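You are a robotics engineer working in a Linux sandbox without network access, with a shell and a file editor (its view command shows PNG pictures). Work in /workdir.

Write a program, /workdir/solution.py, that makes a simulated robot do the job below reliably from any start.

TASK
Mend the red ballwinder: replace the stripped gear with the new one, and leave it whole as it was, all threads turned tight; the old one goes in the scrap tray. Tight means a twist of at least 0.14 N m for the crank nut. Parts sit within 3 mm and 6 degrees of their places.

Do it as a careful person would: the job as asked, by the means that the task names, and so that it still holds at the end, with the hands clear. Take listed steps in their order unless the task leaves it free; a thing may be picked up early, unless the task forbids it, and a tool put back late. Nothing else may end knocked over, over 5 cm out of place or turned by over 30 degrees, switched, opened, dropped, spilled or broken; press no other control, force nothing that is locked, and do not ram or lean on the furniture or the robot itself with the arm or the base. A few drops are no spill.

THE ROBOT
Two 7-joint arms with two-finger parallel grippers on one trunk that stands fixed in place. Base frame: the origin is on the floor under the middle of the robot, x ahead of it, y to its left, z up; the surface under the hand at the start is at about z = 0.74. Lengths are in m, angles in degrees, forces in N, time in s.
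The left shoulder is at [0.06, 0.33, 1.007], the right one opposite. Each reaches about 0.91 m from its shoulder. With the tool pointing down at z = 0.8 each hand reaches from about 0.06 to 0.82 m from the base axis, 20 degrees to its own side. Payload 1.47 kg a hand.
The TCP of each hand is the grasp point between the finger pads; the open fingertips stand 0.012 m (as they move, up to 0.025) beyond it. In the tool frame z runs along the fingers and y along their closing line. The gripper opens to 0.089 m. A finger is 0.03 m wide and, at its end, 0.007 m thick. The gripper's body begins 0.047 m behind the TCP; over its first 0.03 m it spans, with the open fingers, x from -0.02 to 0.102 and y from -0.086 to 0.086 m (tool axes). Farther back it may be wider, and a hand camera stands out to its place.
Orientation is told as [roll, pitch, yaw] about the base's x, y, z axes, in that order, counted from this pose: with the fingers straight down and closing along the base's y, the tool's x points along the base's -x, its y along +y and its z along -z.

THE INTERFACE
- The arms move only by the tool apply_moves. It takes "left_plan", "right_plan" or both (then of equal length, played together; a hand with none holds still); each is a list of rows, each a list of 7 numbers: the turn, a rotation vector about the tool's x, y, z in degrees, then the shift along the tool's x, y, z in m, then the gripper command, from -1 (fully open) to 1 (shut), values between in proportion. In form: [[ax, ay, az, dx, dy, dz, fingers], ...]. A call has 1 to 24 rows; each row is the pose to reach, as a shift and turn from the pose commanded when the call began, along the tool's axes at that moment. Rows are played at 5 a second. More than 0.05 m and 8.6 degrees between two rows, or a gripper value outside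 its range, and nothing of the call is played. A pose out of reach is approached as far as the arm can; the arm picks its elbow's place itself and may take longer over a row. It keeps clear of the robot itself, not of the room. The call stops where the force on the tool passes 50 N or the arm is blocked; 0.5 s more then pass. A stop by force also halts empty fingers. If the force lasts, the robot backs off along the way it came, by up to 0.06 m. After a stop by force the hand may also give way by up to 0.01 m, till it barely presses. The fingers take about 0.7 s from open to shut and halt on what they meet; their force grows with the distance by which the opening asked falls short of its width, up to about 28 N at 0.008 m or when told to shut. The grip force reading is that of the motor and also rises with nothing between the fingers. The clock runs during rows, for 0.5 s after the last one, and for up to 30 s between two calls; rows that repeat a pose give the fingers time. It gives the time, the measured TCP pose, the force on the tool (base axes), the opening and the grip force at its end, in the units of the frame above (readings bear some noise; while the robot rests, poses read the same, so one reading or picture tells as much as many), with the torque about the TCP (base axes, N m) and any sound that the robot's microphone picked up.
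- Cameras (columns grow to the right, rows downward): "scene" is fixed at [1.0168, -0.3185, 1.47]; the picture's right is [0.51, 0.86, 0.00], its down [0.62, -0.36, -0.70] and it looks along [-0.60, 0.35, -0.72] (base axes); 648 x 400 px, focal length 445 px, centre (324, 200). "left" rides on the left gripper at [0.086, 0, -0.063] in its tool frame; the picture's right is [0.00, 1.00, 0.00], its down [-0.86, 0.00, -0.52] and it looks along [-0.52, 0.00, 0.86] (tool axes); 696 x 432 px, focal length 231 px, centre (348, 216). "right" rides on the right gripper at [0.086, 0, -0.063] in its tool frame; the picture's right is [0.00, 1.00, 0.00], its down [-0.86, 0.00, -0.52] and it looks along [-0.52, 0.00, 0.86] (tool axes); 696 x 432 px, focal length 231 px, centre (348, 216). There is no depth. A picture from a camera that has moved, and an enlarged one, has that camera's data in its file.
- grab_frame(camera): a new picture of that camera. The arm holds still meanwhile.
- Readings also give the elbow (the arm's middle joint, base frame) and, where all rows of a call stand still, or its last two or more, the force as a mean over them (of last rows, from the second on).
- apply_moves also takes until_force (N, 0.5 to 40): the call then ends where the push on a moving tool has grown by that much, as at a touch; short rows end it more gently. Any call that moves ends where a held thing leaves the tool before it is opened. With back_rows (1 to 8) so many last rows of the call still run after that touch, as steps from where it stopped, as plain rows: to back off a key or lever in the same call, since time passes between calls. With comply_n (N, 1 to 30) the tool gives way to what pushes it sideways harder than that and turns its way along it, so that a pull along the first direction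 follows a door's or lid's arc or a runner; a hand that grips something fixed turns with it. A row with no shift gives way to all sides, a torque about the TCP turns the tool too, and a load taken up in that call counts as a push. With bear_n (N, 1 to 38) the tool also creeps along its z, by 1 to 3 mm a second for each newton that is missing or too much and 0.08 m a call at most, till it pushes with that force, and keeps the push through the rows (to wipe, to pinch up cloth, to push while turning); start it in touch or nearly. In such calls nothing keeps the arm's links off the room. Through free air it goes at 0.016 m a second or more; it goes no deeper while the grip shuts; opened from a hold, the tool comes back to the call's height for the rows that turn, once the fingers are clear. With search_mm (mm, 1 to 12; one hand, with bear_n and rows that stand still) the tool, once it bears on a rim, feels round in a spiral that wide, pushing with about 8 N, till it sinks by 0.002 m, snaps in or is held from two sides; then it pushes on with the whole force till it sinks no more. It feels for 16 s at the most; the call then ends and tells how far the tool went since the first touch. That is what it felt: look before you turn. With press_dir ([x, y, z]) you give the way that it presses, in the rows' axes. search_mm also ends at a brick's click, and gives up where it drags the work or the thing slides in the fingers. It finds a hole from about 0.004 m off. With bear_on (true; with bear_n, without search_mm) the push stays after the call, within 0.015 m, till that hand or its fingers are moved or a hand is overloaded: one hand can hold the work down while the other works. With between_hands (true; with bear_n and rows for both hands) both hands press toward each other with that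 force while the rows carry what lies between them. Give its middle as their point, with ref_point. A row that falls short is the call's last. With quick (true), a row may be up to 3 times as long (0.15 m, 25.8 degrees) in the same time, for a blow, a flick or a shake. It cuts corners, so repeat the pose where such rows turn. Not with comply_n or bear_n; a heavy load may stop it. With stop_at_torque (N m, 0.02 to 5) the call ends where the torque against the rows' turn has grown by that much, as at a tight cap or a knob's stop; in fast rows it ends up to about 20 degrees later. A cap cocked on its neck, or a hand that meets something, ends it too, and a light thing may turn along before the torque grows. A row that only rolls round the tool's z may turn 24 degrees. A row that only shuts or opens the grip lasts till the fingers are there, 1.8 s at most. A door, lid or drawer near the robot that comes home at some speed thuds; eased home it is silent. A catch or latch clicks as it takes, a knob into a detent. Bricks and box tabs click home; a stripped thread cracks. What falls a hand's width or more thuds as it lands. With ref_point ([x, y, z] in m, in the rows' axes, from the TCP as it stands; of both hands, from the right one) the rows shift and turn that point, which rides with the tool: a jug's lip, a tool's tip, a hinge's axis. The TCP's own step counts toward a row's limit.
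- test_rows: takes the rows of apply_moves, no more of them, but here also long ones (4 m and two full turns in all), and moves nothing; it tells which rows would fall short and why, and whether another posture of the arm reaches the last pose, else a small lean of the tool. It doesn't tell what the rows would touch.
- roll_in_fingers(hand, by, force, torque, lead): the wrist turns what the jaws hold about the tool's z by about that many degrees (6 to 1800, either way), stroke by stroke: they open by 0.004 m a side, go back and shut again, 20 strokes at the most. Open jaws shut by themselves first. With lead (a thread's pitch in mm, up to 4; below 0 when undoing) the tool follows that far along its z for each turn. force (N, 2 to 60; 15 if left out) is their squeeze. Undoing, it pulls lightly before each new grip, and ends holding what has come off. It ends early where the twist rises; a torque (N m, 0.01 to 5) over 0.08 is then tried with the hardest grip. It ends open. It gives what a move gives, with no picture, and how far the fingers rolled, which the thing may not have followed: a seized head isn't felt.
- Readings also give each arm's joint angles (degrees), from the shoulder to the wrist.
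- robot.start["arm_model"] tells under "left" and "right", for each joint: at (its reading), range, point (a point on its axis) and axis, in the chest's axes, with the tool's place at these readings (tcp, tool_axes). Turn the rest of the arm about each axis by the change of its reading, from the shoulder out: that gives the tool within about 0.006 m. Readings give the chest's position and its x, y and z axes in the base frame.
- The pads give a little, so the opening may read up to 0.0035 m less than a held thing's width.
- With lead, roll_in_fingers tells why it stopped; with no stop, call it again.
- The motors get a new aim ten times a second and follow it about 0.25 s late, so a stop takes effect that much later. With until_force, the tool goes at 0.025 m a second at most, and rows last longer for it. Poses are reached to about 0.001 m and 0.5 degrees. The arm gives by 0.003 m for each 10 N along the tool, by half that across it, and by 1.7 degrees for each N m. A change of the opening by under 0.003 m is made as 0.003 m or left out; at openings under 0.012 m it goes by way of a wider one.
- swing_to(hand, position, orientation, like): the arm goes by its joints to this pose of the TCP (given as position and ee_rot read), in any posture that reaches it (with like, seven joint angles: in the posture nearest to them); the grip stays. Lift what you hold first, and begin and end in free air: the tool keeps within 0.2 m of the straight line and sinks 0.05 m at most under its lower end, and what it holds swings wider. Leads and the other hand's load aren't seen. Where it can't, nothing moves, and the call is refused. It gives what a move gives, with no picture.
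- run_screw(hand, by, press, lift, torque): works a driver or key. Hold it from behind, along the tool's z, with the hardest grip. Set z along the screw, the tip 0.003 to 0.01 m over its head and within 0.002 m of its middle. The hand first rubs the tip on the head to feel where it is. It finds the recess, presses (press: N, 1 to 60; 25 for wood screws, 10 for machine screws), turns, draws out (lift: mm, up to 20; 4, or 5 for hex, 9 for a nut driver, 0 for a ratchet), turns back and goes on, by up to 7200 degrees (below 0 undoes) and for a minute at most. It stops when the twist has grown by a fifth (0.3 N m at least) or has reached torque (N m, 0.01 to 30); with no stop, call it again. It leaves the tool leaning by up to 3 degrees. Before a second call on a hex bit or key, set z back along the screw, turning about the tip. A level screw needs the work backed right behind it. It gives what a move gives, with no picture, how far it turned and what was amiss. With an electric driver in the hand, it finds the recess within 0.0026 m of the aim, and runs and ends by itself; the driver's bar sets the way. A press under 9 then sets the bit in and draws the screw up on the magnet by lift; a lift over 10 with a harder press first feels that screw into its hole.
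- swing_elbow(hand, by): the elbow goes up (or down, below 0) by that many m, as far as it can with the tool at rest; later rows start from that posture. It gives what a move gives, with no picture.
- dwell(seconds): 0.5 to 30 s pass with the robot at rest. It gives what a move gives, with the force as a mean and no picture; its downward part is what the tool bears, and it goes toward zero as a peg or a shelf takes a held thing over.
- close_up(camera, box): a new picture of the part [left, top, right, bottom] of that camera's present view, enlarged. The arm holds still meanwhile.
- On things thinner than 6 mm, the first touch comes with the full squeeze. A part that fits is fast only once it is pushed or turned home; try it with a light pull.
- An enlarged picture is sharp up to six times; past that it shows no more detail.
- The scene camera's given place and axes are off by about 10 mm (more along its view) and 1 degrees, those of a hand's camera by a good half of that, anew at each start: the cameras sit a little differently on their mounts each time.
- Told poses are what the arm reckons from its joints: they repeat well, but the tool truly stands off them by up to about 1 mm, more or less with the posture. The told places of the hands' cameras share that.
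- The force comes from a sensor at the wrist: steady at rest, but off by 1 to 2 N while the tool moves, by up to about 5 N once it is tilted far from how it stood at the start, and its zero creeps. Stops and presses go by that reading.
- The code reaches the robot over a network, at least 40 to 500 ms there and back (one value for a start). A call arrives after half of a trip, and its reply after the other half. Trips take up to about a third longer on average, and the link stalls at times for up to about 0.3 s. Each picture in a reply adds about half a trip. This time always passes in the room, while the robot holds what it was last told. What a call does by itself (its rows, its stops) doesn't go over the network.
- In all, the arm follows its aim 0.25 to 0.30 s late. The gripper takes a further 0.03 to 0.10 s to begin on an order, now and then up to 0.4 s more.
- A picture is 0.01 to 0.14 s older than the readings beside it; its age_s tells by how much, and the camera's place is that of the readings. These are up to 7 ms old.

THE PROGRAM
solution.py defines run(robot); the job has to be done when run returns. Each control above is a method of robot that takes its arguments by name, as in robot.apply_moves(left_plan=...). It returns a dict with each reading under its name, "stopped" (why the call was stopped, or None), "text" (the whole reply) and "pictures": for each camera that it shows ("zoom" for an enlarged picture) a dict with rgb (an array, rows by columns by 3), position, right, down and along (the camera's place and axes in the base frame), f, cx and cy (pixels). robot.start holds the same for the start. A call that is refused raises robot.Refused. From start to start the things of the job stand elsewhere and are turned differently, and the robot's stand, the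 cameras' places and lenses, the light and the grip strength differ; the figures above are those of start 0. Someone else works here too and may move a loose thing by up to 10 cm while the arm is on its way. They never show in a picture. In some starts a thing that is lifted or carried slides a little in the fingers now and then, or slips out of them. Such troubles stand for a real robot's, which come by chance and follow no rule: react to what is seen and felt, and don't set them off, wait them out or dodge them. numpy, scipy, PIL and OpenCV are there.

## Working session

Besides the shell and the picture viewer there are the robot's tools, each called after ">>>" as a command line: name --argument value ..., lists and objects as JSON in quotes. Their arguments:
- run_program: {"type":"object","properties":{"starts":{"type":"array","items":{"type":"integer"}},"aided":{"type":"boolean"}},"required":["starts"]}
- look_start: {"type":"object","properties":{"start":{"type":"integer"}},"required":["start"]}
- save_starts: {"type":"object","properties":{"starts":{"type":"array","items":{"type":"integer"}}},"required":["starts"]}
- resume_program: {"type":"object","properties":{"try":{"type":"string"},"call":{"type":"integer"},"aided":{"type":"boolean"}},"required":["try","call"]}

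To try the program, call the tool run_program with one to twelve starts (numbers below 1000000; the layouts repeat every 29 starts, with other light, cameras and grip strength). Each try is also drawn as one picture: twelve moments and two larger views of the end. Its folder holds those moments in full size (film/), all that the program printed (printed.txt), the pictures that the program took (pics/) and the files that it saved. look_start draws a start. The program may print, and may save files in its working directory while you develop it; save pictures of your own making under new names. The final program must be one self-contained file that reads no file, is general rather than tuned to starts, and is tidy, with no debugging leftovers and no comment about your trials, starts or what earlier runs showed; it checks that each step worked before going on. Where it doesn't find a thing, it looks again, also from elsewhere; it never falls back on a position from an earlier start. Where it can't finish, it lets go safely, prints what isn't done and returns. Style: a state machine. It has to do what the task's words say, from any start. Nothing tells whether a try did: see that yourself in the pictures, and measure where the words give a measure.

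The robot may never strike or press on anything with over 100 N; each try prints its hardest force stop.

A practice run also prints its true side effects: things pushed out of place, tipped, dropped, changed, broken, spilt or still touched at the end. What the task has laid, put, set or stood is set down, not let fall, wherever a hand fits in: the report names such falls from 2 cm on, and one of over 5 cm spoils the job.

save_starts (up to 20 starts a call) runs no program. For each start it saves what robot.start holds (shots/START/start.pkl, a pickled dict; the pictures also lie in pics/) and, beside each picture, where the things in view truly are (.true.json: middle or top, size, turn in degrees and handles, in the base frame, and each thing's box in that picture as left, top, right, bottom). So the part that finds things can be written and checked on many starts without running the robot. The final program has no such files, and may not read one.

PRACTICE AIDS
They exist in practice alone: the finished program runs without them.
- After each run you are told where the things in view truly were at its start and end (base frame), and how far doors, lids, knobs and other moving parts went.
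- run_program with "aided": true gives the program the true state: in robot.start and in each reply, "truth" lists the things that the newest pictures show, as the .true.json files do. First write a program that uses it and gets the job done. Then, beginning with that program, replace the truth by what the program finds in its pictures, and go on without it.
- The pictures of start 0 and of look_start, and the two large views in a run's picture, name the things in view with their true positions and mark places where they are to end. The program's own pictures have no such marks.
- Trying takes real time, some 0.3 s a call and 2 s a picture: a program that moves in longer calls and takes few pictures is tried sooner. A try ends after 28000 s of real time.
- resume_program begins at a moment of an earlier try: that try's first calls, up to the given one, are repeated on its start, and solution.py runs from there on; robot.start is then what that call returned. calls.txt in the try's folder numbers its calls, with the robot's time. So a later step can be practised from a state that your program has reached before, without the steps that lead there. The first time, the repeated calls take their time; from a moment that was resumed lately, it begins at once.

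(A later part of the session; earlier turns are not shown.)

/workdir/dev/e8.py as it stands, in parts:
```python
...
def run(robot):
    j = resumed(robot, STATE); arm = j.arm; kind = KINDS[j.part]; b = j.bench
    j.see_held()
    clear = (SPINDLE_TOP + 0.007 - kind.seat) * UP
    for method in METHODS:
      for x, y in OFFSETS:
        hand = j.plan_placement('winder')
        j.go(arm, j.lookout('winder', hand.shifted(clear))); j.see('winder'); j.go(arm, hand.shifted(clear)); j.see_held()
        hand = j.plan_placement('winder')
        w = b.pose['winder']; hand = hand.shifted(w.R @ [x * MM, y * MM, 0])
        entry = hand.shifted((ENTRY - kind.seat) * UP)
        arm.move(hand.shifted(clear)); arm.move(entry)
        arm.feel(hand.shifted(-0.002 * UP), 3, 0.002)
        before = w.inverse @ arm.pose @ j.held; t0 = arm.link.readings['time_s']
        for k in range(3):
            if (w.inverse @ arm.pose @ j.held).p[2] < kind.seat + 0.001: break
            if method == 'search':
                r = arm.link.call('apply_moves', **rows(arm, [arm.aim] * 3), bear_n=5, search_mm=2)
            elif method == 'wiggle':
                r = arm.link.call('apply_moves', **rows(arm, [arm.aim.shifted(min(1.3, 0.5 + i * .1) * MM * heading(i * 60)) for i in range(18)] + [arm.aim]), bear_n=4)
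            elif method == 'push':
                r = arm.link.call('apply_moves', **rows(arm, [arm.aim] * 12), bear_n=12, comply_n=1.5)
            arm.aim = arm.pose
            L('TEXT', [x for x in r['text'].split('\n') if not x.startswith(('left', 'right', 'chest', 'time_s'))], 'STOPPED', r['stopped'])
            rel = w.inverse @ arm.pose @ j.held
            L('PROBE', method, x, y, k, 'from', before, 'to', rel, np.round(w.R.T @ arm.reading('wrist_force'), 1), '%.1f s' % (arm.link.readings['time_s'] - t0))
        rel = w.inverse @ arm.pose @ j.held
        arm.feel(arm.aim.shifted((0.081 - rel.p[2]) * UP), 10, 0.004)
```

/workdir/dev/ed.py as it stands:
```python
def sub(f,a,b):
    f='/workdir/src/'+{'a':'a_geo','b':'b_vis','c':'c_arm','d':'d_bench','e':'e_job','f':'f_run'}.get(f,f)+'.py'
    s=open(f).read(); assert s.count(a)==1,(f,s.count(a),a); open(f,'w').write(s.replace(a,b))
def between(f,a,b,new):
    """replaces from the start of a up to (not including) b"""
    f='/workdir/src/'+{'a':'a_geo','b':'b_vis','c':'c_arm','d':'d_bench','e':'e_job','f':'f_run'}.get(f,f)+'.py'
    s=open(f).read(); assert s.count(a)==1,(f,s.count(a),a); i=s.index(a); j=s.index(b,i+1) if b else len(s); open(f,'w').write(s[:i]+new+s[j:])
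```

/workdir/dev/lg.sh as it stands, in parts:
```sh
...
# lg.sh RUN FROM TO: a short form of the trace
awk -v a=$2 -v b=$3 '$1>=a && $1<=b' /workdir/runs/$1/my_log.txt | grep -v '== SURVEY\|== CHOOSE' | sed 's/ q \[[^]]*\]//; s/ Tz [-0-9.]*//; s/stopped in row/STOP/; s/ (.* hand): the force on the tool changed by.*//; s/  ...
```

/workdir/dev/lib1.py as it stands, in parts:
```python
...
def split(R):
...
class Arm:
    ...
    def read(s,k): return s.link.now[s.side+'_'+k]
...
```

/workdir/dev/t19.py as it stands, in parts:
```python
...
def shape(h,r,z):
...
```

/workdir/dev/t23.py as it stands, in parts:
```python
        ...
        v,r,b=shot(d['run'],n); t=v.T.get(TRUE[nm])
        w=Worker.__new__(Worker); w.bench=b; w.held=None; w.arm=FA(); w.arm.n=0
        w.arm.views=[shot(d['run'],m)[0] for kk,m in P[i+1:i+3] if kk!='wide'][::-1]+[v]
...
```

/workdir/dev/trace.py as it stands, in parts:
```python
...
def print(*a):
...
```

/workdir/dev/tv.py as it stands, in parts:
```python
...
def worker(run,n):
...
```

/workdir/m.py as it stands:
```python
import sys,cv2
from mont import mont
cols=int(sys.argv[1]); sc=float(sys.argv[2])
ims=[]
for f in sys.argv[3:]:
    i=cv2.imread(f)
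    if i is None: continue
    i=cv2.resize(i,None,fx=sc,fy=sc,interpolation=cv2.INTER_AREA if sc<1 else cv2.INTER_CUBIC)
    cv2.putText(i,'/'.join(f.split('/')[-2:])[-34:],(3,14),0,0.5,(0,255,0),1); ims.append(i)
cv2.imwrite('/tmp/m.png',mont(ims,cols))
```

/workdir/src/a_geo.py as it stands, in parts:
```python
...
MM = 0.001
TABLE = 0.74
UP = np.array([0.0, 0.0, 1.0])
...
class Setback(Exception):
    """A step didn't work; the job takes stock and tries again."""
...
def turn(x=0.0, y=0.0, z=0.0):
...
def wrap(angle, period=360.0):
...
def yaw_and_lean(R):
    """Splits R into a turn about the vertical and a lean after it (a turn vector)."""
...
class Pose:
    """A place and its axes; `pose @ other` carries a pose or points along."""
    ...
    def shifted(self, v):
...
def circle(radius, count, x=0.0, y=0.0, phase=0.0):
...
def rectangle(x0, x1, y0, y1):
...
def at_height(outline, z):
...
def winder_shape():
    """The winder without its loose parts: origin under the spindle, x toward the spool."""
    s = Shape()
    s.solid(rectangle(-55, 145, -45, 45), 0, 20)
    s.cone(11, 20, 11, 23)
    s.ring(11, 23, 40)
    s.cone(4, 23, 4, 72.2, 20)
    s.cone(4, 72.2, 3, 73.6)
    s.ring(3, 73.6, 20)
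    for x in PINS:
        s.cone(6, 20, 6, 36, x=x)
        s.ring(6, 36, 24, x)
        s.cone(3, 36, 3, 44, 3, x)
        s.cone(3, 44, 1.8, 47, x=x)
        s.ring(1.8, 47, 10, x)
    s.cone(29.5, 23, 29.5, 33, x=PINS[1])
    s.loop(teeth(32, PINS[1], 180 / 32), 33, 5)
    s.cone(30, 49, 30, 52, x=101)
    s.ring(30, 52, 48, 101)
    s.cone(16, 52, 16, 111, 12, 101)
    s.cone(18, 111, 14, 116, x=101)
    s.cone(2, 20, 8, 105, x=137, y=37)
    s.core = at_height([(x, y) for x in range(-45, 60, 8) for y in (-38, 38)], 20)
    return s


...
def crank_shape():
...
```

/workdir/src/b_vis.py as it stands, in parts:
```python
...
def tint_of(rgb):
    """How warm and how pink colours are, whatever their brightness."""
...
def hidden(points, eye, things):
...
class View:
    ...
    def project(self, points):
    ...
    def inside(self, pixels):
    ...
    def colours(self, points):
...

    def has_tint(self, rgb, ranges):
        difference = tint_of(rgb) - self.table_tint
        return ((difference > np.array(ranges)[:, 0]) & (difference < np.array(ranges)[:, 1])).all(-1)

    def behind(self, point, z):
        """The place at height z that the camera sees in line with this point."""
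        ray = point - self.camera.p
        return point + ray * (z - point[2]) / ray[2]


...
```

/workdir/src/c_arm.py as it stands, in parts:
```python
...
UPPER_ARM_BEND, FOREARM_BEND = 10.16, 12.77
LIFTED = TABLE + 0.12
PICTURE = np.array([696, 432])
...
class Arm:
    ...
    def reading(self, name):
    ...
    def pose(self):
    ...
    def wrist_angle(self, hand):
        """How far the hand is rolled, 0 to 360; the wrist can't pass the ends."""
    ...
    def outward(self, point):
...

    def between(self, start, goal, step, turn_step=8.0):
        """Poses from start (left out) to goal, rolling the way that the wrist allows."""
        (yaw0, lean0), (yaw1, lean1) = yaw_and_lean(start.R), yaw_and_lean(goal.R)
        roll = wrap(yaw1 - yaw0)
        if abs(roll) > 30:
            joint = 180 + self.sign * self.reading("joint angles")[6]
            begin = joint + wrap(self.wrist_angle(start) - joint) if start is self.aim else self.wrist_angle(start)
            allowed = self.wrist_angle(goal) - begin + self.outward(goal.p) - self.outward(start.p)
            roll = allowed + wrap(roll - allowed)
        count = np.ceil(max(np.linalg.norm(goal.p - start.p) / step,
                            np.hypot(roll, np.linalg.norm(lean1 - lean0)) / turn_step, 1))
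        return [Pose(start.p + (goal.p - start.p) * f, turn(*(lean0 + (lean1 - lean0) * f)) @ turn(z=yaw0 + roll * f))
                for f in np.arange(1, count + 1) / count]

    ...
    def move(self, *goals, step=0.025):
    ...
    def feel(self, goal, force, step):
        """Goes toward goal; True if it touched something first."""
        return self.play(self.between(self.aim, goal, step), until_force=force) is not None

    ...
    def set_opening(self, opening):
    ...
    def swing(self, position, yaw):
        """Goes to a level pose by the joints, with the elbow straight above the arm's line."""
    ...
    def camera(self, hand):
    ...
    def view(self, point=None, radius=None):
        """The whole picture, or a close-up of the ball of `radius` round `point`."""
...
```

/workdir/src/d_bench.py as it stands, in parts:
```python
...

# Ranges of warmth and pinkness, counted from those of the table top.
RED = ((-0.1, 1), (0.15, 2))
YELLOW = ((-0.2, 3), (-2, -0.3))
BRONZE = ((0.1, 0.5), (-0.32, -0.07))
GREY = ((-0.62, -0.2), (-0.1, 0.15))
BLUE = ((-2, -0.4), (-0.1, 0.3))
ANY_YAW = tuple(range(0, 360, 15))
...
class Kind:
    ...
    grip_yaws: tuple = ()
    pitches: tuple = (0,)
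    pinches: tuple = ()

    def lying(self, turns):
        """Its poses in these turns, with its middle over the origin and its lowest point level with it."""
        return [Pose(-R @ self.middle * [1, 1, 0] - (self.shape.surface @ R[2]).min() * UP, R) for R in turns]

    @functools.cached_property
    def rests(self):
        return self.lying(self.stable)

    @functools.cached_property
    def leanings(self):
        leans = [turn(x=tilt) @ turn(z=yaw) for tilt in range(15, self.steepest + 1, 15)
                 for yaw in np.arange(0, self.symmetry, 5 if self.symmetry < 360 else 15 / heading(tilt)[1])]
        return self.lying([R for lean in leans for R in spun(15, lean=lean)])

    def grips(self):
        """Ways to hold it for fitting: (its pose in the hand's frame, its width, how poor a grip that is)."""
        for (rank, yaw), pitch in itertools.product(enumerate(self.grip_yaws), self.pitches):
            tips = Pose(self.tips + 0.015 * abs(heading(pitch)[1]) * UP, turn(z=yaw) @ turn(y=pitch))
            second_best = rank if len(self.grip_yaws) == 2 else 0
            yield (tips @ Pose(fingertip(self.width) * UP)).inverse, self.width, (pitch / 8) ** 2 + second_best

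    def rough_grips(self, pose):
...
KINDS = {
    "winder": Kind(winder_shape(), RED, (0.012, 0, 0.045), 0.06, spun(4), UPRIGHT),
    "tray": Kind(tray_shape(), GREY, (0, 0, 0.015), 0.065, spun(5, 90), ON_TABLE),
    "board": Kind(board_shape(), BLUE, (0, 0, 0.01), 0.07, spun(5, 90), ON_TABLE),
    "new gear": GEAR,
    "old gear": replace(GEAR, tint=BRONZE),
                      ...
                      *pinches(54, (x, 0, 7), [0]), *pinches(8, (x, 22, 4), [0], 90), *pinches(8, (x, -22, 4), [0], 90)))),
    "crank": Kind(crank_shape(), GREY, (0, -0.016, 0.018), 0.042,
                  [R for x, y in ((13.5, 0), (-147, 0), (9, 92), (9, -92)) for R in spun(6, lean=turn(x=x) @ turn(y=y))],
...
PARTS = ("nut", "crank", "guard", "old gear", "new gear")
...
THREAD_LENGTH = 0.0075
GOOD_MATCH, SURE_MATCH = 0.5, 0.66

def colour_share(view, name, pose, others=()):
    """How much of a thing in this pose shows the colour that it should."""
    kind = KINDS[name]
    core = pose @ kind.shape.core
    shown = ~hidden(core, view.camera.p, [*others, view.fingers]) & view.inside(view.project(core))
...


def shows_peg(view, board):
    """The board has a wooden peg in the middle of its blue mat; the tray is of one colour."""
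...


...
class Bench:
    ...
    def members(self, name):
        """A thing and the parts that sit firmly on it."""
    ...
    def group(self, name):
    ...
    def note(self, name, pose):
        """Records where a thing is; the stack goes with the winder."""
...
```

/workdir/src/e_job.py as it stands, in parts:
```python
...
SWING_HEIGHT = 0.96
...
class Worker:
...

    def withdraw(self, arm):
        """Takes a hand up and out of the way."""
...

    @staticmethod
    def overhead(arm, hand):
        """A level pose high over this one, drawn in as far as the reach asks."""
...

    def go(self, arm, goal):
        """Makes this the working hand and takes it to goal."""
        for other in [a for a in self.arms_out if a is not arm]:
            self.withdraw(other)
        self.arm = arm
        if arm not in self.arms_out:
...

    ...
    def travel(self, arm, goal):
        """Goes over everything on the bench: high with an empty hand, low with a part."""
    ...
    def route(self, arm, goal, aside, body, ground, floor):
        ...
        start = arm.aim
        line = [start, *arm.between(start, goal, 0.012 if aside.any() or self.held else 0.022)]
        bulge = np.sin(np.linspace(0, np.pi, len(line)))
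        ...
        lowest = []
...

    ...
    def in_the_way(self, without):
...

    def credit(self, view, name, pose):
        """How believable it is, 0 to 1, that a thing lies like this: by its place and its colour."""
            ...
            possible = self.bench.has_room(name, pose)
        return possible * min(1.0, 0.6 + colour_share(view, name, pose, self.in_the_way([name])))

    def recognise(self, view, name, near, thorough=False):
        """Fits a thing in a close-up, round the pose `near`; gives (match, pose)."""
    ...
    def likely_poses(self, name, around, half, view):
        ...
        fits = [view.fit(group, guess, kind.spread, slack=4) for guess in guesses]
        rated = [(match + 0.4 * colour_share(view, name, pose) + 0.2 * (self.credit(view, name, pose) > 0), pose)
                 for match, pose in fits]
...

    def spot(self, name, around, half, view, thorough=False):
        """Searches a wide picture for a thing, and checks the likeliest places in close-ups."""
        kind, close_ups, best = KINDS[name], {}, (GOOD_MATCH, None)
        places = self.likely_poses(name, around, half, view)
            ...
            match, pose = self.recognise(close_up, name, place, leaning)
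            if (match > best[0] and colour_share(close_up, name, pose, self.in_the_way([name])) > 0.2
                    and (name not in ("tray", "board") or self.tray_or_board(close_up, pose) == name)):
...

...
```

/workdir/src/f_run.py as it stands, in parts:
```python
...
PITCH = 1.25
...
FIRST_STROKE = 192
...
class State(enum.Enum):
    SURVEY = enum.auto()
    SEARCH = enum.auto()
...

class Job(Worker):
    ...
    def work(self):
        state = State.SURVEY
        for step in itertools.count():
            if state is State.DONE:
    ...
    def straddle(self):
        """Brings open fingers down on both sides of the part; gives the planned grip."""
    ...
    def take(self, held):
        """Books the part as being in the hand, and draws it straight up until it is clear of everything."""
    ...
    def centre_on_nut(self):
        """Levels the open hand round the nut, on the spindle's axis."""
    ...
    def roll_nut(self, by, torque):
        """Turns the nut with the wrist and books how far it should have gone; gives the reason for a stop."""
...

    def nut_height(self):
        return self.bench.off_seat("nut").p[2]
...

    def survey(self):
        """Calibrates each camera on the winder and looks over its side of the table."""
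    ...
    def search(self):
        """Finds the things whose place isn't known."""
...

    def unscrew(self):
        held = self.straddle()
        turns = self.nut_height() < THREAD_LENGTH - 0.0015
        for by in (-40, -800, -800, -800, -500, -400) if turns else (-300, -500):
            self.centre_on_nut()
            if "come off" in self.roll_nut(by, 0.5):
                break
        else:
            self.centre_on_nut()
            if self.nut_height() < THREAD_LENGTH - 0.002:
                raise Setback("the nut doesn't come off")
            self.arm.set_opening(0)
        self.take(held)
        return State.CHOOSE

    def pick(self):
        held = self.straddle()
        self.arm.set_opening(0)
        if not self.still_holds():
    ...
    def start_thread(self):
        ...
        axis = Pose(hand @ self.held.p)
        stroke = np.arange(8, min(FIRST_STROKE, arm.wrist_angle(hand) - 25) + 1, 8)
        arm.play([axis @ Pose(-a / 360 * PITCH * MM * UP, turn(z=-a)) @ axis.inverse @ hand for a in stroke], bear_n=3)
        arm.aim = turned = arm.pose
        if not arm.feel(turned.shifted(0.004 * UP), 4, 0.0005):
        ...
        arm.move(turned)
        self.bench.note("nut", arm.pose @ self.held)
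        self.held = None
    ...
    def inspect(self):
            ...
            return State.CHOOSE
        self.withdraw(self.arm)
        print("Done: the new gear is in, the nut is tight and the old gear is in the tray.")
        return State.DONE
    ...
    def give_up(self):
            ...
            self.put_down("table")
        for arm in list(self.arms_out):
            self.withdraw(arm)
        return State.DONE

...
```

```bash
cd /workdir; F='fit [0-9]\|stack\|^ [0-9.]* \(crank\|guard\)\| pic \|recognise'; sed 's/ q \[[^]]*\]//; s/ Tz [-0-9.]*//; s/stopped in row/STOP/; s/ ([a-z]* hand): the force on the tool changed by.*//; s/ real .*//; s/   */ /g; s/until_force/uf/; s/, .press_dir[^}]*//; s/lean //; s/the left tool went since the first touch//' runs/019_start107/my_log.txt | grep -v "$F" | grep -v "l [12] {'uf': 4}.*\] *$" | cut -c1-170 | tail -70
```

```text
 681.1 apply l 1 [518.0 -44.8 840.2] yaw 8.8 (-0.5 -0.5) w 38.4 F [0.2, 0.0, 0.2] 
 681.9 apply l 1 [518.2 -43.4 839.2] yaw 8.8 (0.0 0.0) w 38.4 F [0.5, 0.1, 0.1] 
 682.7 apply l 1 [518.0 -44.4 840.1] yaw 8.8 (0.0 0.0) w 38.4 F [0.5, 0.1, 0.3] 
 693.1 roll_ l 0 {'by': -500, 'force': 22, 'lead': -1.25, 'torque': 0.5} [517.9 -44.2 846.2] yaw -41.3 (-0.1 -0.1) w 25.2 F [0.5, 0.1, -0.3] fingers rolled: -310.0 | stro
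 693.1 held True nut [-0.2 0.7 -30.5] yaw -165.0 (-0.2 0.2)
 694.3 apply l 2 {'uf': 10} [517.8 -43.9 852.1] yaw -41.3 (-0.1 -0.1) w 25.2 F [0.2, 0.2, -0.5] 
 694.3 !! TRIAL [ 0.0011 -0.0004 0. ]
 694.3 == FIT nut ['new gear', 'guard', 'crank']
 697.4 apply l 12 [515.1 -58.9 856.7] yaw -99.1 (-0.2 -0.2) w 25.2 F [0.4, 0.0, -0.5] 
 699.7 apply l 6 [517.6 -44.5 856.2] yaw -99.1 (-0.2 -0.2) w 25.2 F [0.3, -0.1, -0.2] 
 699.7 held True nut [-0.3 0.6 -30.3] yaw -165.1 (-0.1 0.0)
 701.1 apply l 3 [517.6 -44.6 856.2] yaw -99.1 (-0.2 -0.2) w 25.2 F [0.1, 0.0, -0.3] 
 706.2 apply l 7 {'uf': 3} [518.2 -44.7 843.7] yaw -99.1 (-0.2 -0.2) w 25.2 F [0.5, 0.3, 0.1] STOP 3
 712.1 apply l 3 {'bear_n': 5, 'search_mm': 2} [517.3 -44.2 840.7] yaw -99.1 (-0.1 0.0) w 25.2 F [0.3, -0.4, 0.6] : [-0.0011, 0.0003, -0.003] | STOP 3 (left hand): it san
 712.1 == START_THREAD nut ['new gear', 'guard', 'crank']
 717.5 apply l 24 {'bear_n': 3} [517.4 -43.8 839.8] yaw 68.7 (0.2 -0.1) w 25.2 F [-3.3, 1.3, 2.7] 
 719.7 apply l 9 {'uf': 4} [517.4 -43.8 839.8] yaw 68.9 (0.2 -0.1) w 25.2 F [-3.3, 1.1, -0.3] STOP 8
 720.5 apply l 1 [517.4 -43.8 839.8] yaw 68.9 (0.2 -0.1) w 25.2 F [-3.7, 1.1, -0.1] 
 721.9 apply l 1 [517.5 -43.9 840.0] yaw 68.9 (0.1 -0.0) w 38.4 F [0.4, 0.0, 0.0] 
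 721.9 nut [0.5 0.5 6.5] yaw -176.8 (-0.4 0.4) True
 721.9 nut [0.5 0.5 6.5] yaw -176.8 (-0.4 0.4) True
 723.6 apply l 1 [518.0 -45.0 839.9] yaw 68.9 (0.2 -0.1) w 38.4 F [0.4, -0.1, 0.2] 
 724.4 apply l 1 [518.1 -44.9 840.1] yaw 68.9 (0.1 -0.0) w 38.4 F [0.5, -0.1, 0.2] 
 725.2 apply l 1 [517.3 -44.8 839.1] yaw 68.9 (0.1 -0.0) w 38.4 F [0.4, 0.2, 0.3] 
 735.0 roll_ l 0 {'by': -500, 'force': 22, 'lead': -1.25, 'torque': 0.5} [516.8 -43.3 845.6] yaw -31.5 (-0.1 0.1) w 25.2 F [0.4, 0.1, -0.5] fingers rolled: -260.0 | strok
 735.0 held True nut [0.9 0.4 -29.3] yaw -165.1 (0.1 -0.1)
 736.2 apply l 2 {'uf': 10} [516.7 -43.4 851.1] yaw -31.5 (0.0 0.0) w 25.2 F [0.5, 0.4, -0.4] 
 736.2 !! TRIAL [0.0012 0.0016 0. ]
 736.2 == FIT nut ['new gear', 'guard', 'crank']
 741.0 apply l 20 [512.6 -58.0 855.9] yaw -159.0 (0.1 -0.4) w 25.2 F [0.5, 0.1, -0.4] 
 743.2 apply l 6 [518.0 -44.0 855.0] yaw -159.0 (0.2 -0.3) w 25.2 F [0.4, 0.0, -0.4] 
 743.2 held True nut [0.7 0.5 -29.5] yaw -165.1 (-0.0 -0.2)
 744.7 apply l 3 [518.0 -44.1 855.9] yaw -159.0 (0.2 -0.2) w 25.2 F [0.5, 0.1, -0.4] 
 750.2 apply l 7 {'uf': 3} [519.8 -42.5 843.4] yaw -159.0 (0.2 -0.2) w 25.2 F [0.6, 0.0, 0.1] STOP 3
 757.4 apply l 3 {'bear_n': 5, 'search_mm': 2} [517.5 -43.7 839.8] yaw -159.0 (0.2 -0.2) w 25.2 F [0.7, -0.1, 0.6] : [-0.0027, -0.001, -0.0035] | STOP 3 (left hand): it s
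 757.4 == START_THREAD nut ['new gear', 'guard', 'crank']
 762.8 apply l 24 {'bear_n': 3} [516.0 -44.0 839.0] yaw 8.7 (0.1 0.3) w 25.2 F [-3.3, 3.5, 3.6] 
 765.1 apply l 9 {'uf': 4} [516.0 -43.9 839.0] yaw 8.9 (-0.0 0.3) w 25.2 F [-0.5, 0.9, -0.8] STOP 9
 766.0 apply l 1 [516.0 -44.0 839.0] yaw 8.9 (0.0 0.4) w 25.2 F [-3.1, 3.7, 1.0] 
 767.4 apply l 1 [516.1 -44.0 839.1] yaw 9.0 (-0.0 0.3) w 38.4 F [0.5, -0.2, 0.2] 
 767.4 nut [0.4 0.0 6.4] yaw 123.1 (-0.2 0.4) True
 767.4 nut [0.4 0.0 6.4] yaw 123.0 (-0.2 0.5) True
 769.2 apply l 1 [516.9 -44.9 839.4] yaw 9.0 (-0.1 0.4) w 38.4 F [0.3, -0.2, 0.6] 
 770.0 apply l 1 [518.4 -44.2 839.9] yaw 9.0 (-0.0 0.3) w 38.4 F [0.3, 0.0, 0.1] 
 770.8 apply l 1 [517.0 -43.9 839.8] yaw 9.0 (-0.1 0.4) w 38.4 F [0.3, -0.1, 0.1] 
 781.2 roll_ l 0 {'by': -500, 'force': 22, 'lead': -1.25, 'torque': 0.5} [516.7 -44.2 845.7] yaw -41.4 (-0.0 0.3) w 25.2 F [0.1, 0.1, -0.4] fingers rolled: -310.0 | strok
 781.2 held True nut [-0.1 0.5 -30.2] yaw -165.1 (-0.2 0.7)
 783.0 apply l 2 {'uf': 10} [516.3 -43.8 852.7] yaw -41.4 (-0.0 0.3) w 25.2 F [0.2, 0.3, -0.3] 
 783.0 !! TRIAL [ 0. -0. 0.]
 783.0 == FIT nut ['new gear', 'guard', 'crank']
 786.1 apply l 12 [514.2 -58.6 856.0] yaw -99.0 (-0.6 -0.3) w 25.2 F [0.5, 0.4, -0.3] 
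 788.4 apply l 6 [516.5 -43.7 855.9] yaw -99.5 (-0.6 -0.3) w 25.2 F [0.4, 0.0, 0.0] 
 788.4 held True nut [-0.0 0.4 -30.1] yaw -165.2 (-0.2 0.5)
 789.8 apply l 3 [516.5 -43.8 855.9] yaw -99.5 (-0.6 -0.3) w 25.2 F [0.3, -0.1, -0.1] 
 795.4 apply l 7 {'uf': 3} [516.7 -43.4 840.5] yaw -99.5 (-0.6 -0.3) w 25.2 F [-0.5, 1.1, 1.0] STOP 5
 795.4 == START_THREAD nut ['new gear', 'guard', 'crank']
 800.9 apply l 24 {'bear_n': 3} [517.0 -44.4 839.8] yaw 68.4 (0.8 0.3) w 25.2 F [-2.5, 1.9, 1.1] 
 802.9 apply l 9 {'uf': 4} [516.9 -44.4 839.8] yaw 68.6 (0.7 0.2) w 25.2 F [-1.2, 0.4, -0.7] STOP 7
 803.7 apply l 1 [517.0 -44.4 839.8] yaw 68.6 (0.8 0.3) w 25.2 F [-2.7, 1.5, 0.3] 
 804.7 apply l 1 [518.0 -44.3 840.0] yaw 68.6 (0.8 0.3) w 38.4 F [0.3, 0.3, 0.1] 
 804.7 nut [0.4 0.4 6.6] yaw -176.8 (-0.3 0.3) True
 804.7 nut [0.5 0.4 6.5] yaw -176.9 (-0.4 0.2) True
 806.3 apply l 1 [517.9 -44.2 840.0] yaw 68.6 (0.3 0.3) w 38.4 F [0.2, 0.1, 0.4] 
 807.1 apply l 1 [516.8 -44.2 839.8] yaw 68.6 (0.3 0.3) w 38.4 F [0.4, 0.3, 0.1] 
 807.9 apply l 1 [516.8 -44.1 839.8] yaw 68.6 (0.3 0.3) w 38.4 F [0.5, 0.3, 0.3] 
 808.7 apply l 1 [517.9 -44.6 839.9] yaw 68.6 (0.3 0.3) w 38.4 F [0.6, 0.4, -0.2] 
 809.5 apply l 1 [518.0 -45.2 839.8] yaw 68.6 (0.3 0.3) w 38.4 F [0.4, 0.3, 0.1] 
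 810.3 apply l 1 [517.0 -44.1 839.8] yaw 68.6 (0.3 0.3) w 38.4 F [0.6, 0.1, 0.1] 
 850.5 roll_ l 0 {'by': -500, 'force': 22, 'lead': -1.25, 'torque': 0.5} [516.7 -44.0 840.9] yaw -151.9 (0.3 0.6) w 38.4 F [0.3, 0.2, 0.6] fingers rolled: -500.0 | stroke
 850.5 !! the nut slipped out of the fingers
```

```bash
cd /workdir && python3 - <<'E'
exec(open('dev/ed.py').read())
between('f','''        arm.aim = turned = arm.pose''','''        self.bench.note("nut", arm.pose @ self.held)''','''        arm.aim = arm.pose
        if not self.nut_is_fast():
            raise Setback("the nut hasn't caught its thread")
''')
sub('f','''    def nut_height(self):''','''    def nut_is_fast(self):
        """Tries the nut with a light pull."""
        arm, before = self.arm, self.arm.pose
        arm.feel(before.shifted(0.006 * UP), 6, 0.0007)
        if arm.pose.p[2] > before.p[2] + 0.002:
            return False
        arm.move(before)
        return True

    def nut_height(self):''')
between('f','''    def unscrew(self):''','''    def pick(self):''','''    def unscrew(self):
        """Loosens the nut, runs it up its thread and lifts it off."""
        held = self.straddle()
        for most in (40, 800, 800, 800, 600, 400, 400, 400):
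            self.centre_on_nut()
            left = (THREAD_LENGTH - self.nut_height()) / MM / PITCH * 360
            if left < 150:
                self.arm.set_opening(0)
                if not self.nut_is_fast():
                    break
            if "come off" in self.roll_nut(-float(np.clip(left + 300, 40, most)), 0.5):
                break
        else:
            raise Setback("the nut doesn't come off")
        self.take(held)
        return State.CHOOSE

''')
E
F='fit [0-9]\|stack\|^ [0-9.]* \(crank\|guard\|old\|new\)\| pic \|recognise'
cat > dev/lq.sh <<'E'
#!/bin/bash
awk -v a=$2 -v b=$3 '$1>=a && $1<=b' /workdir/runs/$1/my_log.txt | grep -v '== SURVEY\|== CHOOSE\|== SEARCH\|== RECOVER\| fit [0-9]\| stack \| pic \|^ *[0-9.]* *\(crank\|guard\|old\|new\|nut\)' | sed 's/ Tz [-0-9.]*//; s/stopped in row/STOP/; s/ ([a-z]* hand): the force on the tool changed by.*//; s/; the commanded.*//; s/ real .*//; s/   */ /g; s/until_force/uf/; s/, .press_dir[^}]*//; s/lean //g; s/the [a-z]* tool went since the first touch//; s/, /,/g' | sed "${5:-s/ q \[[^]]*\]//}" | cut -c1-${4:-170}
E
chmod +x dev/lq.sh; dev/lq.sh 017_start110 10 18 330 s/x/x/; dev/lq.sh 017_start110 325 345 330 s/x/x/; for a in "106 535 551" "106 638 676" "108 612 620" "108 645 657" "110 530 537" "110 590 601"; do echo; dev/lq.sh 017_start$a 150 | grep '!!\|held \(T\|F\)\|uf.: 10\|left the\|recognise' | grep -v '!!'; done
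```

```text
 11.0 apply l 12 [566.9 121.1 933.9] yaw 15.8 (0.0 0.0) w 89.0 F [0.1,-0.4,0.0] q [-104,-89,65,95,86,114,175] 
 11.0 recognise 003 winder () 0.702 [545.8 80.9 739.0] yaw 8.1 (-0.0 -0.0)
 16.8 apply l 24 [546.4 82.7 909.4] yaw -158.4 (-0.2 0.0) w 89.0 F [-0.1,0.1,0.0] q [-97,-90,67,98,87,112,5] 
 16.8 !! SURVEY: the left hand was stopped: the hand fell short
 328.4 roll_ l 0 {'by': -800,'force': 22,'lead': -1.25,'torque': 0.5} [542.6 90.9 845.9] yaw -10.8 (-0.4 -0.1) w 25.3 F [0.4,-0.3,0.4] q [70,30,-49,109,29,53,175] fingers rolled: -650.0 | strokes: 5 | stopped: it has come off its thread and is still held
 328.4 held True nut [-0.3 -0.1 -30.4] yaw -30.0 (-0.7 0.2)
 329.7 apply l 2 {'uf': 10} [542.3 91.0 853.4] yaw -10.7 (-0.4 -0.1) w 25.3 F [0.3,-0.4,0.2] q [72,30,-51,109,29,54,175] 
 329.7 == PUT_DOWN nut ['old gear','guard','crank']
 333.7 apply l 18 [434.8 46.4 796.6] yaw 7.0 (0.5 -0.3) w 25.3 F [0.2,0.1,0.1] q [109,94,-97,121,89,98,175] 
 333.7 !! PUT_DOWN: the left hand was stopped: the hand fell short
 335.5 apply l 6 {'uf': 10} [434.3 46.4 818.0] yaw 7.0 (0.5 -0.2) w 25.3 F [0.4,-0.3,0.2] q [109,92,-99,120,86,99,175] 
 335.5 == PUT_DOWN nut ['old gear','guard','crank']
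 337.3 apply l 9 [430.5 45.7 789.8] yaw 7.0 (0.5 -0.2) w 25.3 F [0.4,-0.3,0.3] q [110,92,-95,122,88,95,175] 
 337.3 !! PUT_DOWN: the left hand was stopped: the hand fell short
 339.2 apply l 6 {'uf': 10} [431.2 46.1 811.6] yaw 7.0 (0.5 -0.2) w 25.3 F [0.3,-0.4,0.1] q [110,91,-98,121,86,97,175] 
 339.2 == PUT_DOWN nut ['old gear','guard','crank']
 344.9 apply l 24 [425.9 43.1 790.1] yaw -157.1 (0.6 0.2) w 25.3 F [0.5,-0.4,0.4] q [111,90,-94,122,87,94,12] 

 544.5 apply l 6 {'uf': 10} [686.5 154.6 809.8] yaw 138.5 (-0.0 0.1) w 24.0 F [0.3,0.6,-0.1] 
 544.5 held True new gear [-0.3 -0.0 -38.2] yaw -120.1 (0.2 0.2)
 549.8 apply l 22 [665.8 26.4 813.3] yaw 119.1 (0.4 0.2) w 0.0 F [0.1,0.7,0.2] STOP 14 (left hand): the held thing left the tool

 643.5 apply r 6 {'uf': 10} [439.5 40.7 786.5] yaw -7.5 (0.4 0.3) w 54.0 F [0.0,0.2,-0.6] 
 643.5 held True guard [-9.9 -0.0 -24.7] yaw 0.2 (-0.3 -0.3)
 646.9 apply r 24 [505.8 32.5 789.7] yaw -7.7 (0.8 0.4) w 0.0 F [-0.2,0.2,0.1] STOP 8 (right hand): the held thing left the tool
 654.6 recognise 067 guard (False,) 0.902 [474.2 34.6 740.3] yaw -6.7 (-0.5 -0.0)
 661.9 recognise 068 guard () 0.923 [474.4 34.4 740.2] yaw -6.7 (0.1 0.2)
 674.9 apply r 6 {'uf': 10} [483.9 33.4 787.8] yaw -6.6 (0.1 0.1) w 26.7 F [0.0,0.2,0.1] STOP 6 (right hand): the held thing left the tool

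 619.1 apply l 6 {'uf': 10} [460.8 -99.4 783.6] yaw 43.3 (-0.2 0.1) w 7.3 F [-0.4,0.9,0.3] STOP 6 (left hand): the held thing left the tool

 651.6 apply l 6 {'uf': 10} [464.0 -102.4 785.3] yaw 42.3 (0.1 0.1) w 53.9 F [-0.3,0.8,0.0] 
 651.6 held True guard [-9.6 -0.1 -24.0] yaw 0.1 (-0.1 -0.0)
 655.8 apply l 23 [544.0 -41.2 789.3] yaw 53.9 (0.1 0.3) w 0.0 F [-0.3,0.2,0.5] STOP 12 (left hand): the held thing left the tool

 536.2 apply r 6 {'uf': 10} [539.5 -79.2 781.2] yaw -31.7 (0.0 -0.1) w 1.3 F [0.4,-0.3,0.0] STOP 5 (right hand): the held thing left the tool

 598.0 apply r 6 {'uf': 10} [446.7 -29.4 792.8] yaw -127.8 (10.0 -7.7) w 31.7 F [0.5,-0.1,0.3] 
 598.0 held True crank [-0.4 -0.1 -27.7] yaw 90.4 (0.3 0.1)
 600.5 apply r 19 [482.9 16.3 795.2] yaw -108.4 (5.5 -4.3) w 0.0 F [0.3,0.0,0.4] STOP 8 (right hand): the held thing left the tool
```

```bash
cd /workdir && python3 - <<'E'
exec(open('dev/ed.py').read())
between('c','''    def between(self''','''        return [Pose(start.p + (goal.p''','''    def roll_to(self, goal):
        """How far the hand has to yaw on its way to goal, going round the way that the wrist allows."""
        joint = 180 + self.sign * self.reading("joint angles")[6]
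        begin = joint + wrap(self.wrist_angle(self.aim) - joint)
        allowed = self.wrist_angle(goal) - begin + self.outward(goal.p) - self.outward(self.aim.p)
        return allowed + wrap(goal.yaw - self.aim.yaw - allowed)

    @staticmethod
    def between(start, goal, step, roll=None):
        """Poses from start (left out) to goal."""
        (yaw0, lean0), (yaw1, lean1) = yaw_and_lean(start.R), yaw_and_lean(goal.R)
        roll = wrap(yaw1 - yaw0) if roll is None else roll
        count = np.ceil(max(np.linalg.norm(goal.p - start.p) / step,
                            np.hypot(roll, np.linalg.norm(lean1 - lean0)) / TURN_STEP, 1))
''')
sub('c','''LIFTED = TABLE''','''TURN_STEP = 8
LIFTED = TABLE''')
sub('f','np.arange(8, min(FIRST_STROKE, arm.wrist_angle(hand) - 25) + 1, 8)','np.arange(TURN_STEP, np.clip(arm.wrist_angle(hand) - 25, 40, FIRST_STROKE) + 1, TURN_STEP)')
sub('e','0.012 if aside.any() or self.held else 0.022)]','0.012 if aside.any() or self.held else 0.022, arm.roll_to(goal))]')
between('e','''    def withdraw(self, arm):''','''    @staticmethod
    def overhead''','''    def withdraw(self, keep=None):
        """Takes the hands up and out of the way."""
        for arm in [arm for arm in self.arms_out if arm is not keep]:
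            if arm.pose.p[2] < SWING_HEIGHT - 0.01:
                self.travel(arm, self.overhead(arm, arm.pose))
            place = arm.shoulder + [0.32, 0.03 * arm.sign, 0.07]
            arm.swing(place, arm.outward(place) + 50 * arm.sign)
            self.arms_out.remove(arm)

''')
sub('e','''        for other in [a for a in self.arms_out if a is not arm]:
            self.withdraw(other)
''','''        self.withdraw(keep=arm)
''')
sub('f','''        self.withdraw(self.arm)
''','''        self.withdraw()
''')
sub('f','''        for arm in list(self.arms_out):
            self.withdraw(arm)
''','''        self.withdraw()
''')
sub('f','''    SURVEY = enum''','''    START = enum.auto()
    SURVEY = enum''')
sub('f','''        state = State.SURVEY
''','''        state = State.START
''')
sub('f','''    def survey(self):''','''    def start(self):
        self.withdraw()
        return State.SURVEY

    def survey(self):''')
E
cat > dev/t26.py <<'E'
exec(open('/workdir/dev/tv.py').read())
import collections,re
S=collections.defaultdict(list)
for run in sorted(glob.glob('/workdir/runs/%s_*'%sys.argv[1])):
    run=run.split('/')[-1]
    for l in open('/workdir/runs/%s/my_log.txt'%run):
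        m=re.search(r'recognise (\d+) ([a-z ]+?) \(.*?\) ([\d.]+) \[(.*?)\] yaw (\S+) lean \((\S+) (\S+)\)',l)
        if not m or float(m[3])<.5: continue
        n,nm,mt=int(m[1]),m[2],float(m[3])
        pose=Pose(np.array(m[4].split(),float)/1000,turn(float(m[6]),float(m[7]))@turn(z=float(m[5])))
        w,v,d,b=worker(run,n); k=KINDS[nm]
        if nm=='winder': b.note(nm,pose)
        o=w.in_the_way([nm]); core=pose@k.shape.core; ok=~hidden(core,v.camera.p,[*o,v.fingers])&v.inside(v.project(core))
        sh=colour_share(v,nm,pose,o); t=np.median(tint_of(v.colours(core))[ok],0) if ok.any() else np.zeros(2)
        S[nm].append((sh,mt,*(t-v.table_tint)))
        if sh<.3: print(run[9:],n,nm,'%.2f share %.2f'%(mt,sh),ok.sum(),(t-v.table_tint).round(2),v.table_tint.round(2))
for nm,a in S.items(): print(nm,len(a),'share,match,warm,pink',np.percentile(a,(0,5,50,100),axis=0).T.round(2).tolist())
E
python3 dev/t26.py 017
```

```text
104 8 winder 0.57 share 0.24 25 [0.19 0.05] [ 0.59 -0.07]
winder 396 share,match,warm,pink [[0.24, 0.54, 1.0, 1.0], [0.51, 0.67, 0.76, 0.9], [-0.15, -0.08, 0.17, 0.41], [-0.1, 0.33, 0.51, 0.66]]
board 24 share,match,warm,pink [[0.56, 0.58, 0.73, 1.0], [0.59, 0.61, 0.78, 0.89], [-0.78, -0.78, -0.72, -0.47], [0.06, 0.06, 0.09, 0.11]]
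tray 47 share,match,warm,pink [[0.73, 0.82, 0.91, 0.99], [0.61, 0.67, 0.82, 0.86], [-0.53, -0.48, -0.44, -0.37], [0.03, 0.04, 0.06, 0.07]]
new gear 24 share,match,warm,pink [[0.92, 0.96, 1.0, 1.0], [0.71, 0.72, 0.83, 0.92], [-0.53, -0.47, -0.39, -0.33], [-0.0, 0.01, 0.02, 0.08]]
nut 24 share,match,warm,pink [[0.86, 0.91, 0.98, 1.0], [0.67, 0.67, 0.73, 0.8], [0.67, 0.69, 0.84, 1.11], [-0.77, -0.75, -0.71, -0.66]]
crank 24 share,match,warm,pink [[0.71, 0.79, 0.96, 0.97], [0.6, 0.61, 0.71, 0.8], [-0.55, -0.54, -0.47, -0.42], [0.02, 0.03, 0.06, 0.08]]
guard 35 share,match,warm,pink [[0.71, 0.85, 0.94, 0.95], [0.82, 0.82, 0.92, 0.94], [-0.06, 0.14, 0.43, 0.7], [-0.67, -0.66, -0.5, -0.33]]
old gear 22 share,match,warm,pink [[0.55, 0.59, 0.87, 0.96], [0.68, 0.69, 0.76, 0.8], [0.12, 0.13, 0.22, 0.3], [-0.19, -0.18, -0.13, -0.1]]
```

```bash
cd /workdir && python3 - <<'E'
exec(open('dev/ed.py').read())
between('d','def colour_share(','def shows_peg','')
sub('e','''    def credit(self''','''    def colour_share(self, view, name, pose):
        """How much of a thing in this pose shows the colour that it should."""
        kind, others = KINDS[name], [view.fingers, *self.in_the_way(self.bench.members(name))]
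        if name == "winder":
            others += [(shape, pose @ place) for shape, place in self.bench.group(name)]
        core = pose @ kind.shape.core
        shown = ~hidden(core, view.camera.p, others) & view.inside(view.project(core))
        return (view.has_tint(view.colours(core), kind.tint) & shown).sum() / max(shown.sum(), len(core) / 3)

    def credit(self''')
sub('e','0.6 + colour_share(view, name, pose, self.in_the_way([name]))','0.6 + self.colour_share(view, name, pose)')
sub('e','0.4 * colour_share(view, name, pose)','0.4 * self.colour_share(view, name, pose)')
sub('e','colour_share(close_up, name, pose, self.in_the_way([name]))','self.colour_share(close_up, name, pose)')
E
sed -i 's/sh=colour_share(v,nm,pose,o)/sh=w.colour_share(v,nm,pose)/' dev/t26.py
cat > /tmp/t.py <<'E'
exec(open('/workdir/dev/tv.py').read())
for r,n in ((102,38),(104,5),(104,8),(104,22),(104,23),(104,26),(104,28),(104,31),(101,18),(109,21),(112,17)):
    w,v,d,b=worker('017_start%d'%r,n); m,p=w.recognise(v,'winder',b.pose['winder']); print('%.2f/%.2f'%(m,w.colour_share(v,'winder',p)),end=' ')
E
python3 /tmp/t.py; sed -n 25,50p dev/t13.py
```

```text
0.84/1.00 0.76/1.00 0.62/0.24 0.70/0.42 0.71/0.42 0.68/0.42 0.71/0.42 0.67/0.42 0.71/0.43 0.70/0.39 0.67/0.42     d=j.destination(); h=j.plan_placement(d)
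    if not h: d='table'; h=j.plan_placement(d)
    if not h: raise Setback('no room')
    j.held=None; b.note(j.part,h@held); put(j,arm,h)
    return '%s%s>%s w%.0f t%.0f/%.0f r%.0f/%.0f'%(arm.side[0].upper(),j.part[:3],d[:2],j.width*1000,hand.tilt,h.tilt,arm.wrist_angle(hand),arm.wrist_angle(h))+(' (%.2f,%.2f) left %.0f'%(*h.p[:2],j.setting(held)[1]) if d=='table' and h.tilt>16 else '')
if __name__=='__main__':
  for s in range(29):
    j=layout(s); out=[]; t=time.time()
    if not j: continue
    for i in range(14):
        j.nut_is_tight=True
        if j.choose() is State.INSPECT: break
        try: out.append(step(j))
        except Setback as e: out.append(str(e)); break
    print(s,'%.0fs'%(time.time()-t),len(out),' '.join(o.split()[0] for o in out), 'gear tilt',truth(s).get('new gear',{}).get('tilt'))
```

```bash
cd /workdir && sed -i 's/j.nut_is_tight=True/j.bench.nut_is_tight=True/' dev/t13.py dev/t22.py; cat > /tmp/t.py <<'E'
exec(open('/workdir/dev/tv.py').read())
import os
fs=[]
for r,n in ((104,8),(104,23),(109,21)):
    w,v,d,b=worker('017_start%d'%r,n); m,p=w.recognise(v,'winder',b.pose['winder']); core=p@KINDS['winder'].shape.core
    im=v.P['rgb'][:,:,::-1].copy(); h=hidden(core,v.camera.p,[(s,p@q) for s,q in b.group('winder')]); ok=v.has_tint(v.colours(core),RED)
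    for u,a,c in zip(v.project(core),h,ok): cv2.circle(im,tuple(u.astype(int).tolist()),4,(255,0,0) if a else (0,255,0) if c else (0,0,0),-1)
    for z in (0,20): cv2.polylines(im,[v.project(p@at_height(rectangle(-55,145,-45,45),z)).astype(np.int32)],True,(255,255,0))
    fs.append('/tmp/f%d.png'%len(fs)); cv2.imwrite(fs[-1],im)
os.system('python3 m.py 3 0.75 '+' '.join(fs))
E
python3 /tmp/t.py
```

```text
(no output)
```

View /tmp/m.png

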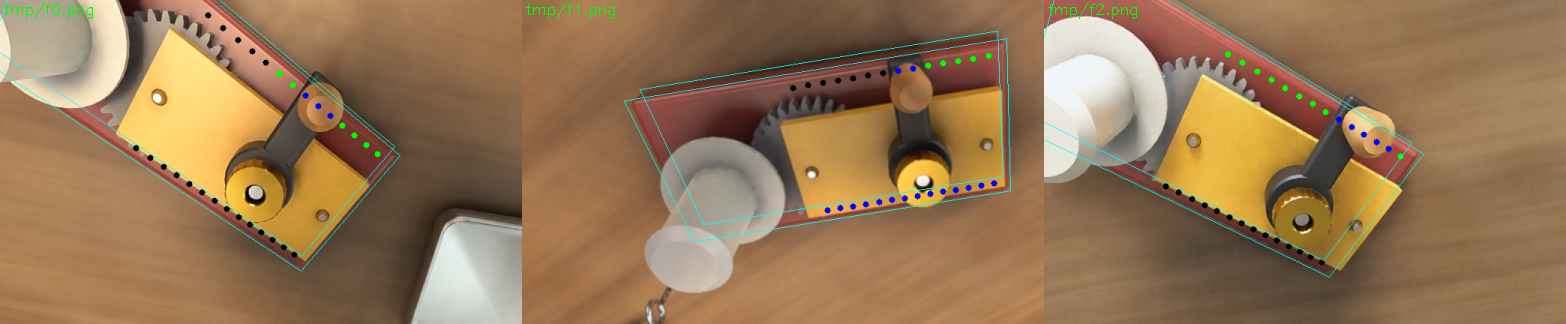

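```bash
cd /workdir && python3 - <<'E'
exec(open('dev/ed.py').read())
sub('d','RED = ((-0.1, 1), (0.15, 2))','RED = ((-0.4, 1), (0.15, 2))')
sub('d','BRONZE = ((0.1, 0.5), (-0.32, -0.07))','BRONZE = ((0.07, 0.55), (-0.32, -0.06))')
sub('d','GREY = ((-0.62, -0.2)','GREY = ((-0.68, -0.18)')
sub('a','[(x, y) for x in range(-45, 60, 8) for y in (-38, 38)]','[(x, y) for y in (-41, -34, 34, 41) for x in range(-50, 90, 12)]')
sub('e','0.6 + self.colour_share(view, name, pose))','0.8 + self.colour_share(view, name, pose) / 2)')
E
python3 /dev/stdin <<'E'
exec(open('/workdir/dev/tv.py').read())
for r,n in ((102,38),(104,5),(104,8),(104,23),(104,26),(101,18),(109,21),(112,17)):
    w,v,d,b=worker('017_start%d'%r,n); m,p=w.recognise(v,'winder',b.pose['winder']); print('%.2f/%.2f'%(m,w.colour_share(v,'winder',p)),end=' ')
E
sed -i 's/w.bench=b; w.held=None;/w.bench=b; b.nut_is_tight=False; w.held=None;/' dev/t23.py; rm -f /tmp/bad_*; (python3 dev/t23.py 0 > /tmp/o0 2>&1 & python3 dev/t23.py 1 > /tmp/o1 2>&1; wait); cat /tmp/o0 /tmp/o1
```

```text
0.84/0.96 0.76/1.00 0.74/1.00 0.71/0.73 0.68/0.96 0.71/0.97 0.71/0.97 0.67/1.00 
Still running in the background as job /tmp/bash_jobs.1000/4b2c0a1c4d5d (pid 4325).
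```

```bash
cat /tmp/o0 /tmp/o1; cd /workdir; python3 m.py 3 0.6 /tmp/bad_*
```

```text
17/59 crank [6, 150, 5, 4] err 3.8 tilt 147/147 3+3s
5/56 crank [165, 165, 214, 228] err 154.8 tilt 107/92 2+75s
5/59 crank [229, 225, 5, 216] err 1.4 tilt 92/92 3+6s
9/58 crank [148, 163, 1, 65] err 1.1 tilt 5/5 stack 2+76s
11/56 crank [135, 223, 262, 228] err 208.9 tilt 63/90 3+93s
15/55 crank [63, 1, 61, 159] err 241.4 tilt 47/6 2+78s
15/58 crank [147, 2, 179, 96] err 0.8 tilt 6/6 stack 3+76s
17/53 nut [0, 3, 191, 162] err 3.7 tilt 179/180 4+5s
2/47 nut [128, 1, 155, 130] err 0.7 tilt 90/90 3+4s
2/50 nut [92, 113, 2, 109] err 1.0 tilt 89/90 3+18s
5/47 nut [90, 105, 2, 3] err 1.3 tilt 179/180 3+7s
6/50 nut [2, 1, 47, 2] err 3.3 tilt 15/0 3+3s
7/53 crank [102, 79, 8, 92] err 0.8 tilt 88/88 2+55s
7/56 crank [66, 10, 62, 22] err 62.3 tilt 97/88 2+76s
```

View /tmp/m.png

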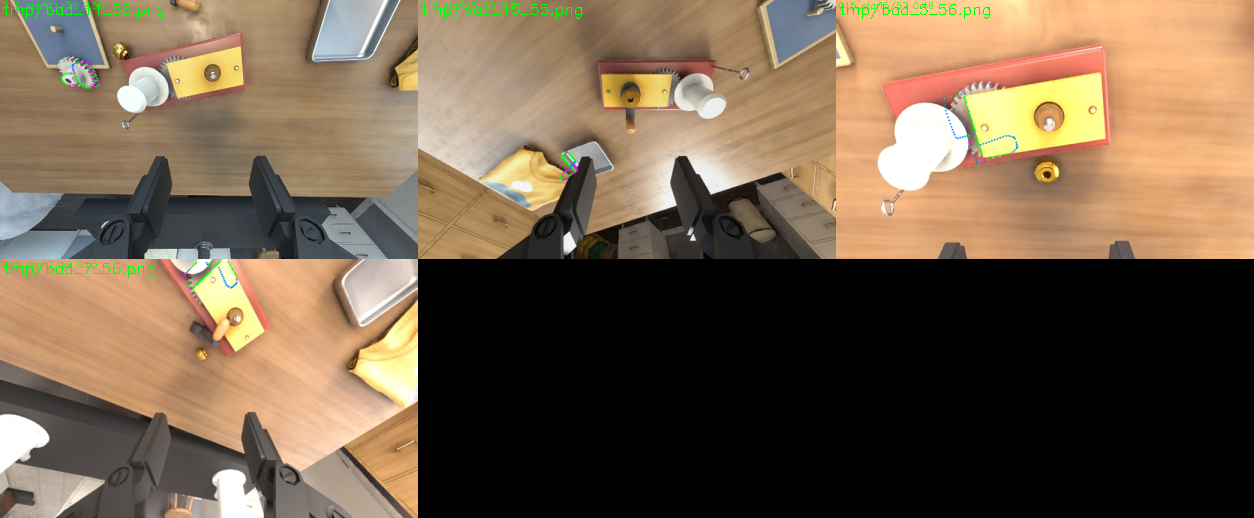

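```bash
cd /workdir && python3 - <<'E'
exec(open('dev/ed.py').read())
between('b','''    def has_tint(self''','''    def behind''','''    @functools.cached_property
    def lightness(self):
        return np.percentile(self.image[::4, ::4].mean(2), 75)

    def has_tint(self, rgb, ranges):
        warmth, pinkness = np.moveaxis(tint_of(rgb) - self.table_tint, -1, 0)
        values = warmth, pinkness, rgb.mean(-1) / self.lightness
        return np.all([(value > low) & (value < high) for value, (low, high) in zip(values, ranges)], axis=0)

''')
sub('d','# Ranges of warmth and pinkness, counted from those of the table top.','# Ranges of warmth and pinkness, counted from those of the table top, and of lightness within the picture.')
sub('d','BLUE = (','BLACK = (*GREY, (0, 0.7))\nBLUE = (')
sub('d','Kind(crank_shape(), GREY','Kind(crank_shape(), BLACK')
sub('e','KINDS[name], {}, (GOOD_MATCH, None)','KINDS[name], {}, (GOOD_MATCH + 0.05 * (name in PARTS), None)')
E
python3 dev/t26.py 017 | grep crank; rm -f /tmp/bad_*; (python3 dev/t23.py 0 crank > /tmp/o0 2>&1 & python3 dev/t23.py 1 crank > /tmp/o1 2>&1; wait); cat /tmp/o0 /tmp/o1
```

```text
crank 24 share,match,warm,pink [[0.45, 0.51, 0.93, 0.97], [0.6, 0.61, 0.71, 0.8], [-0.55, -0.54, -0.47, -0.42], [0.02, 0.03, 0.06, 0.08]]
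17/59 crank [6, 5, 4, 25] err 3.8 tilt 147/147 2+3s
5/56 crank [] NOT FOUND ([0.785, -0.014, 0.753], 92) 2+2s
9/58 crank [1, 7, 26, 31] NOT FOUND ([0.624, -0.087, 0.81], 5) 2+76s
11/56 crank [141, 129, 203, 184] NOT FOUND ([0.759, 0.0, 0.753], 90) 2+75s
7/56 crank [10, 22, 27, 7] NOT FOUND ([0.526, -0.04, 0.771], 88) 2+72s
```

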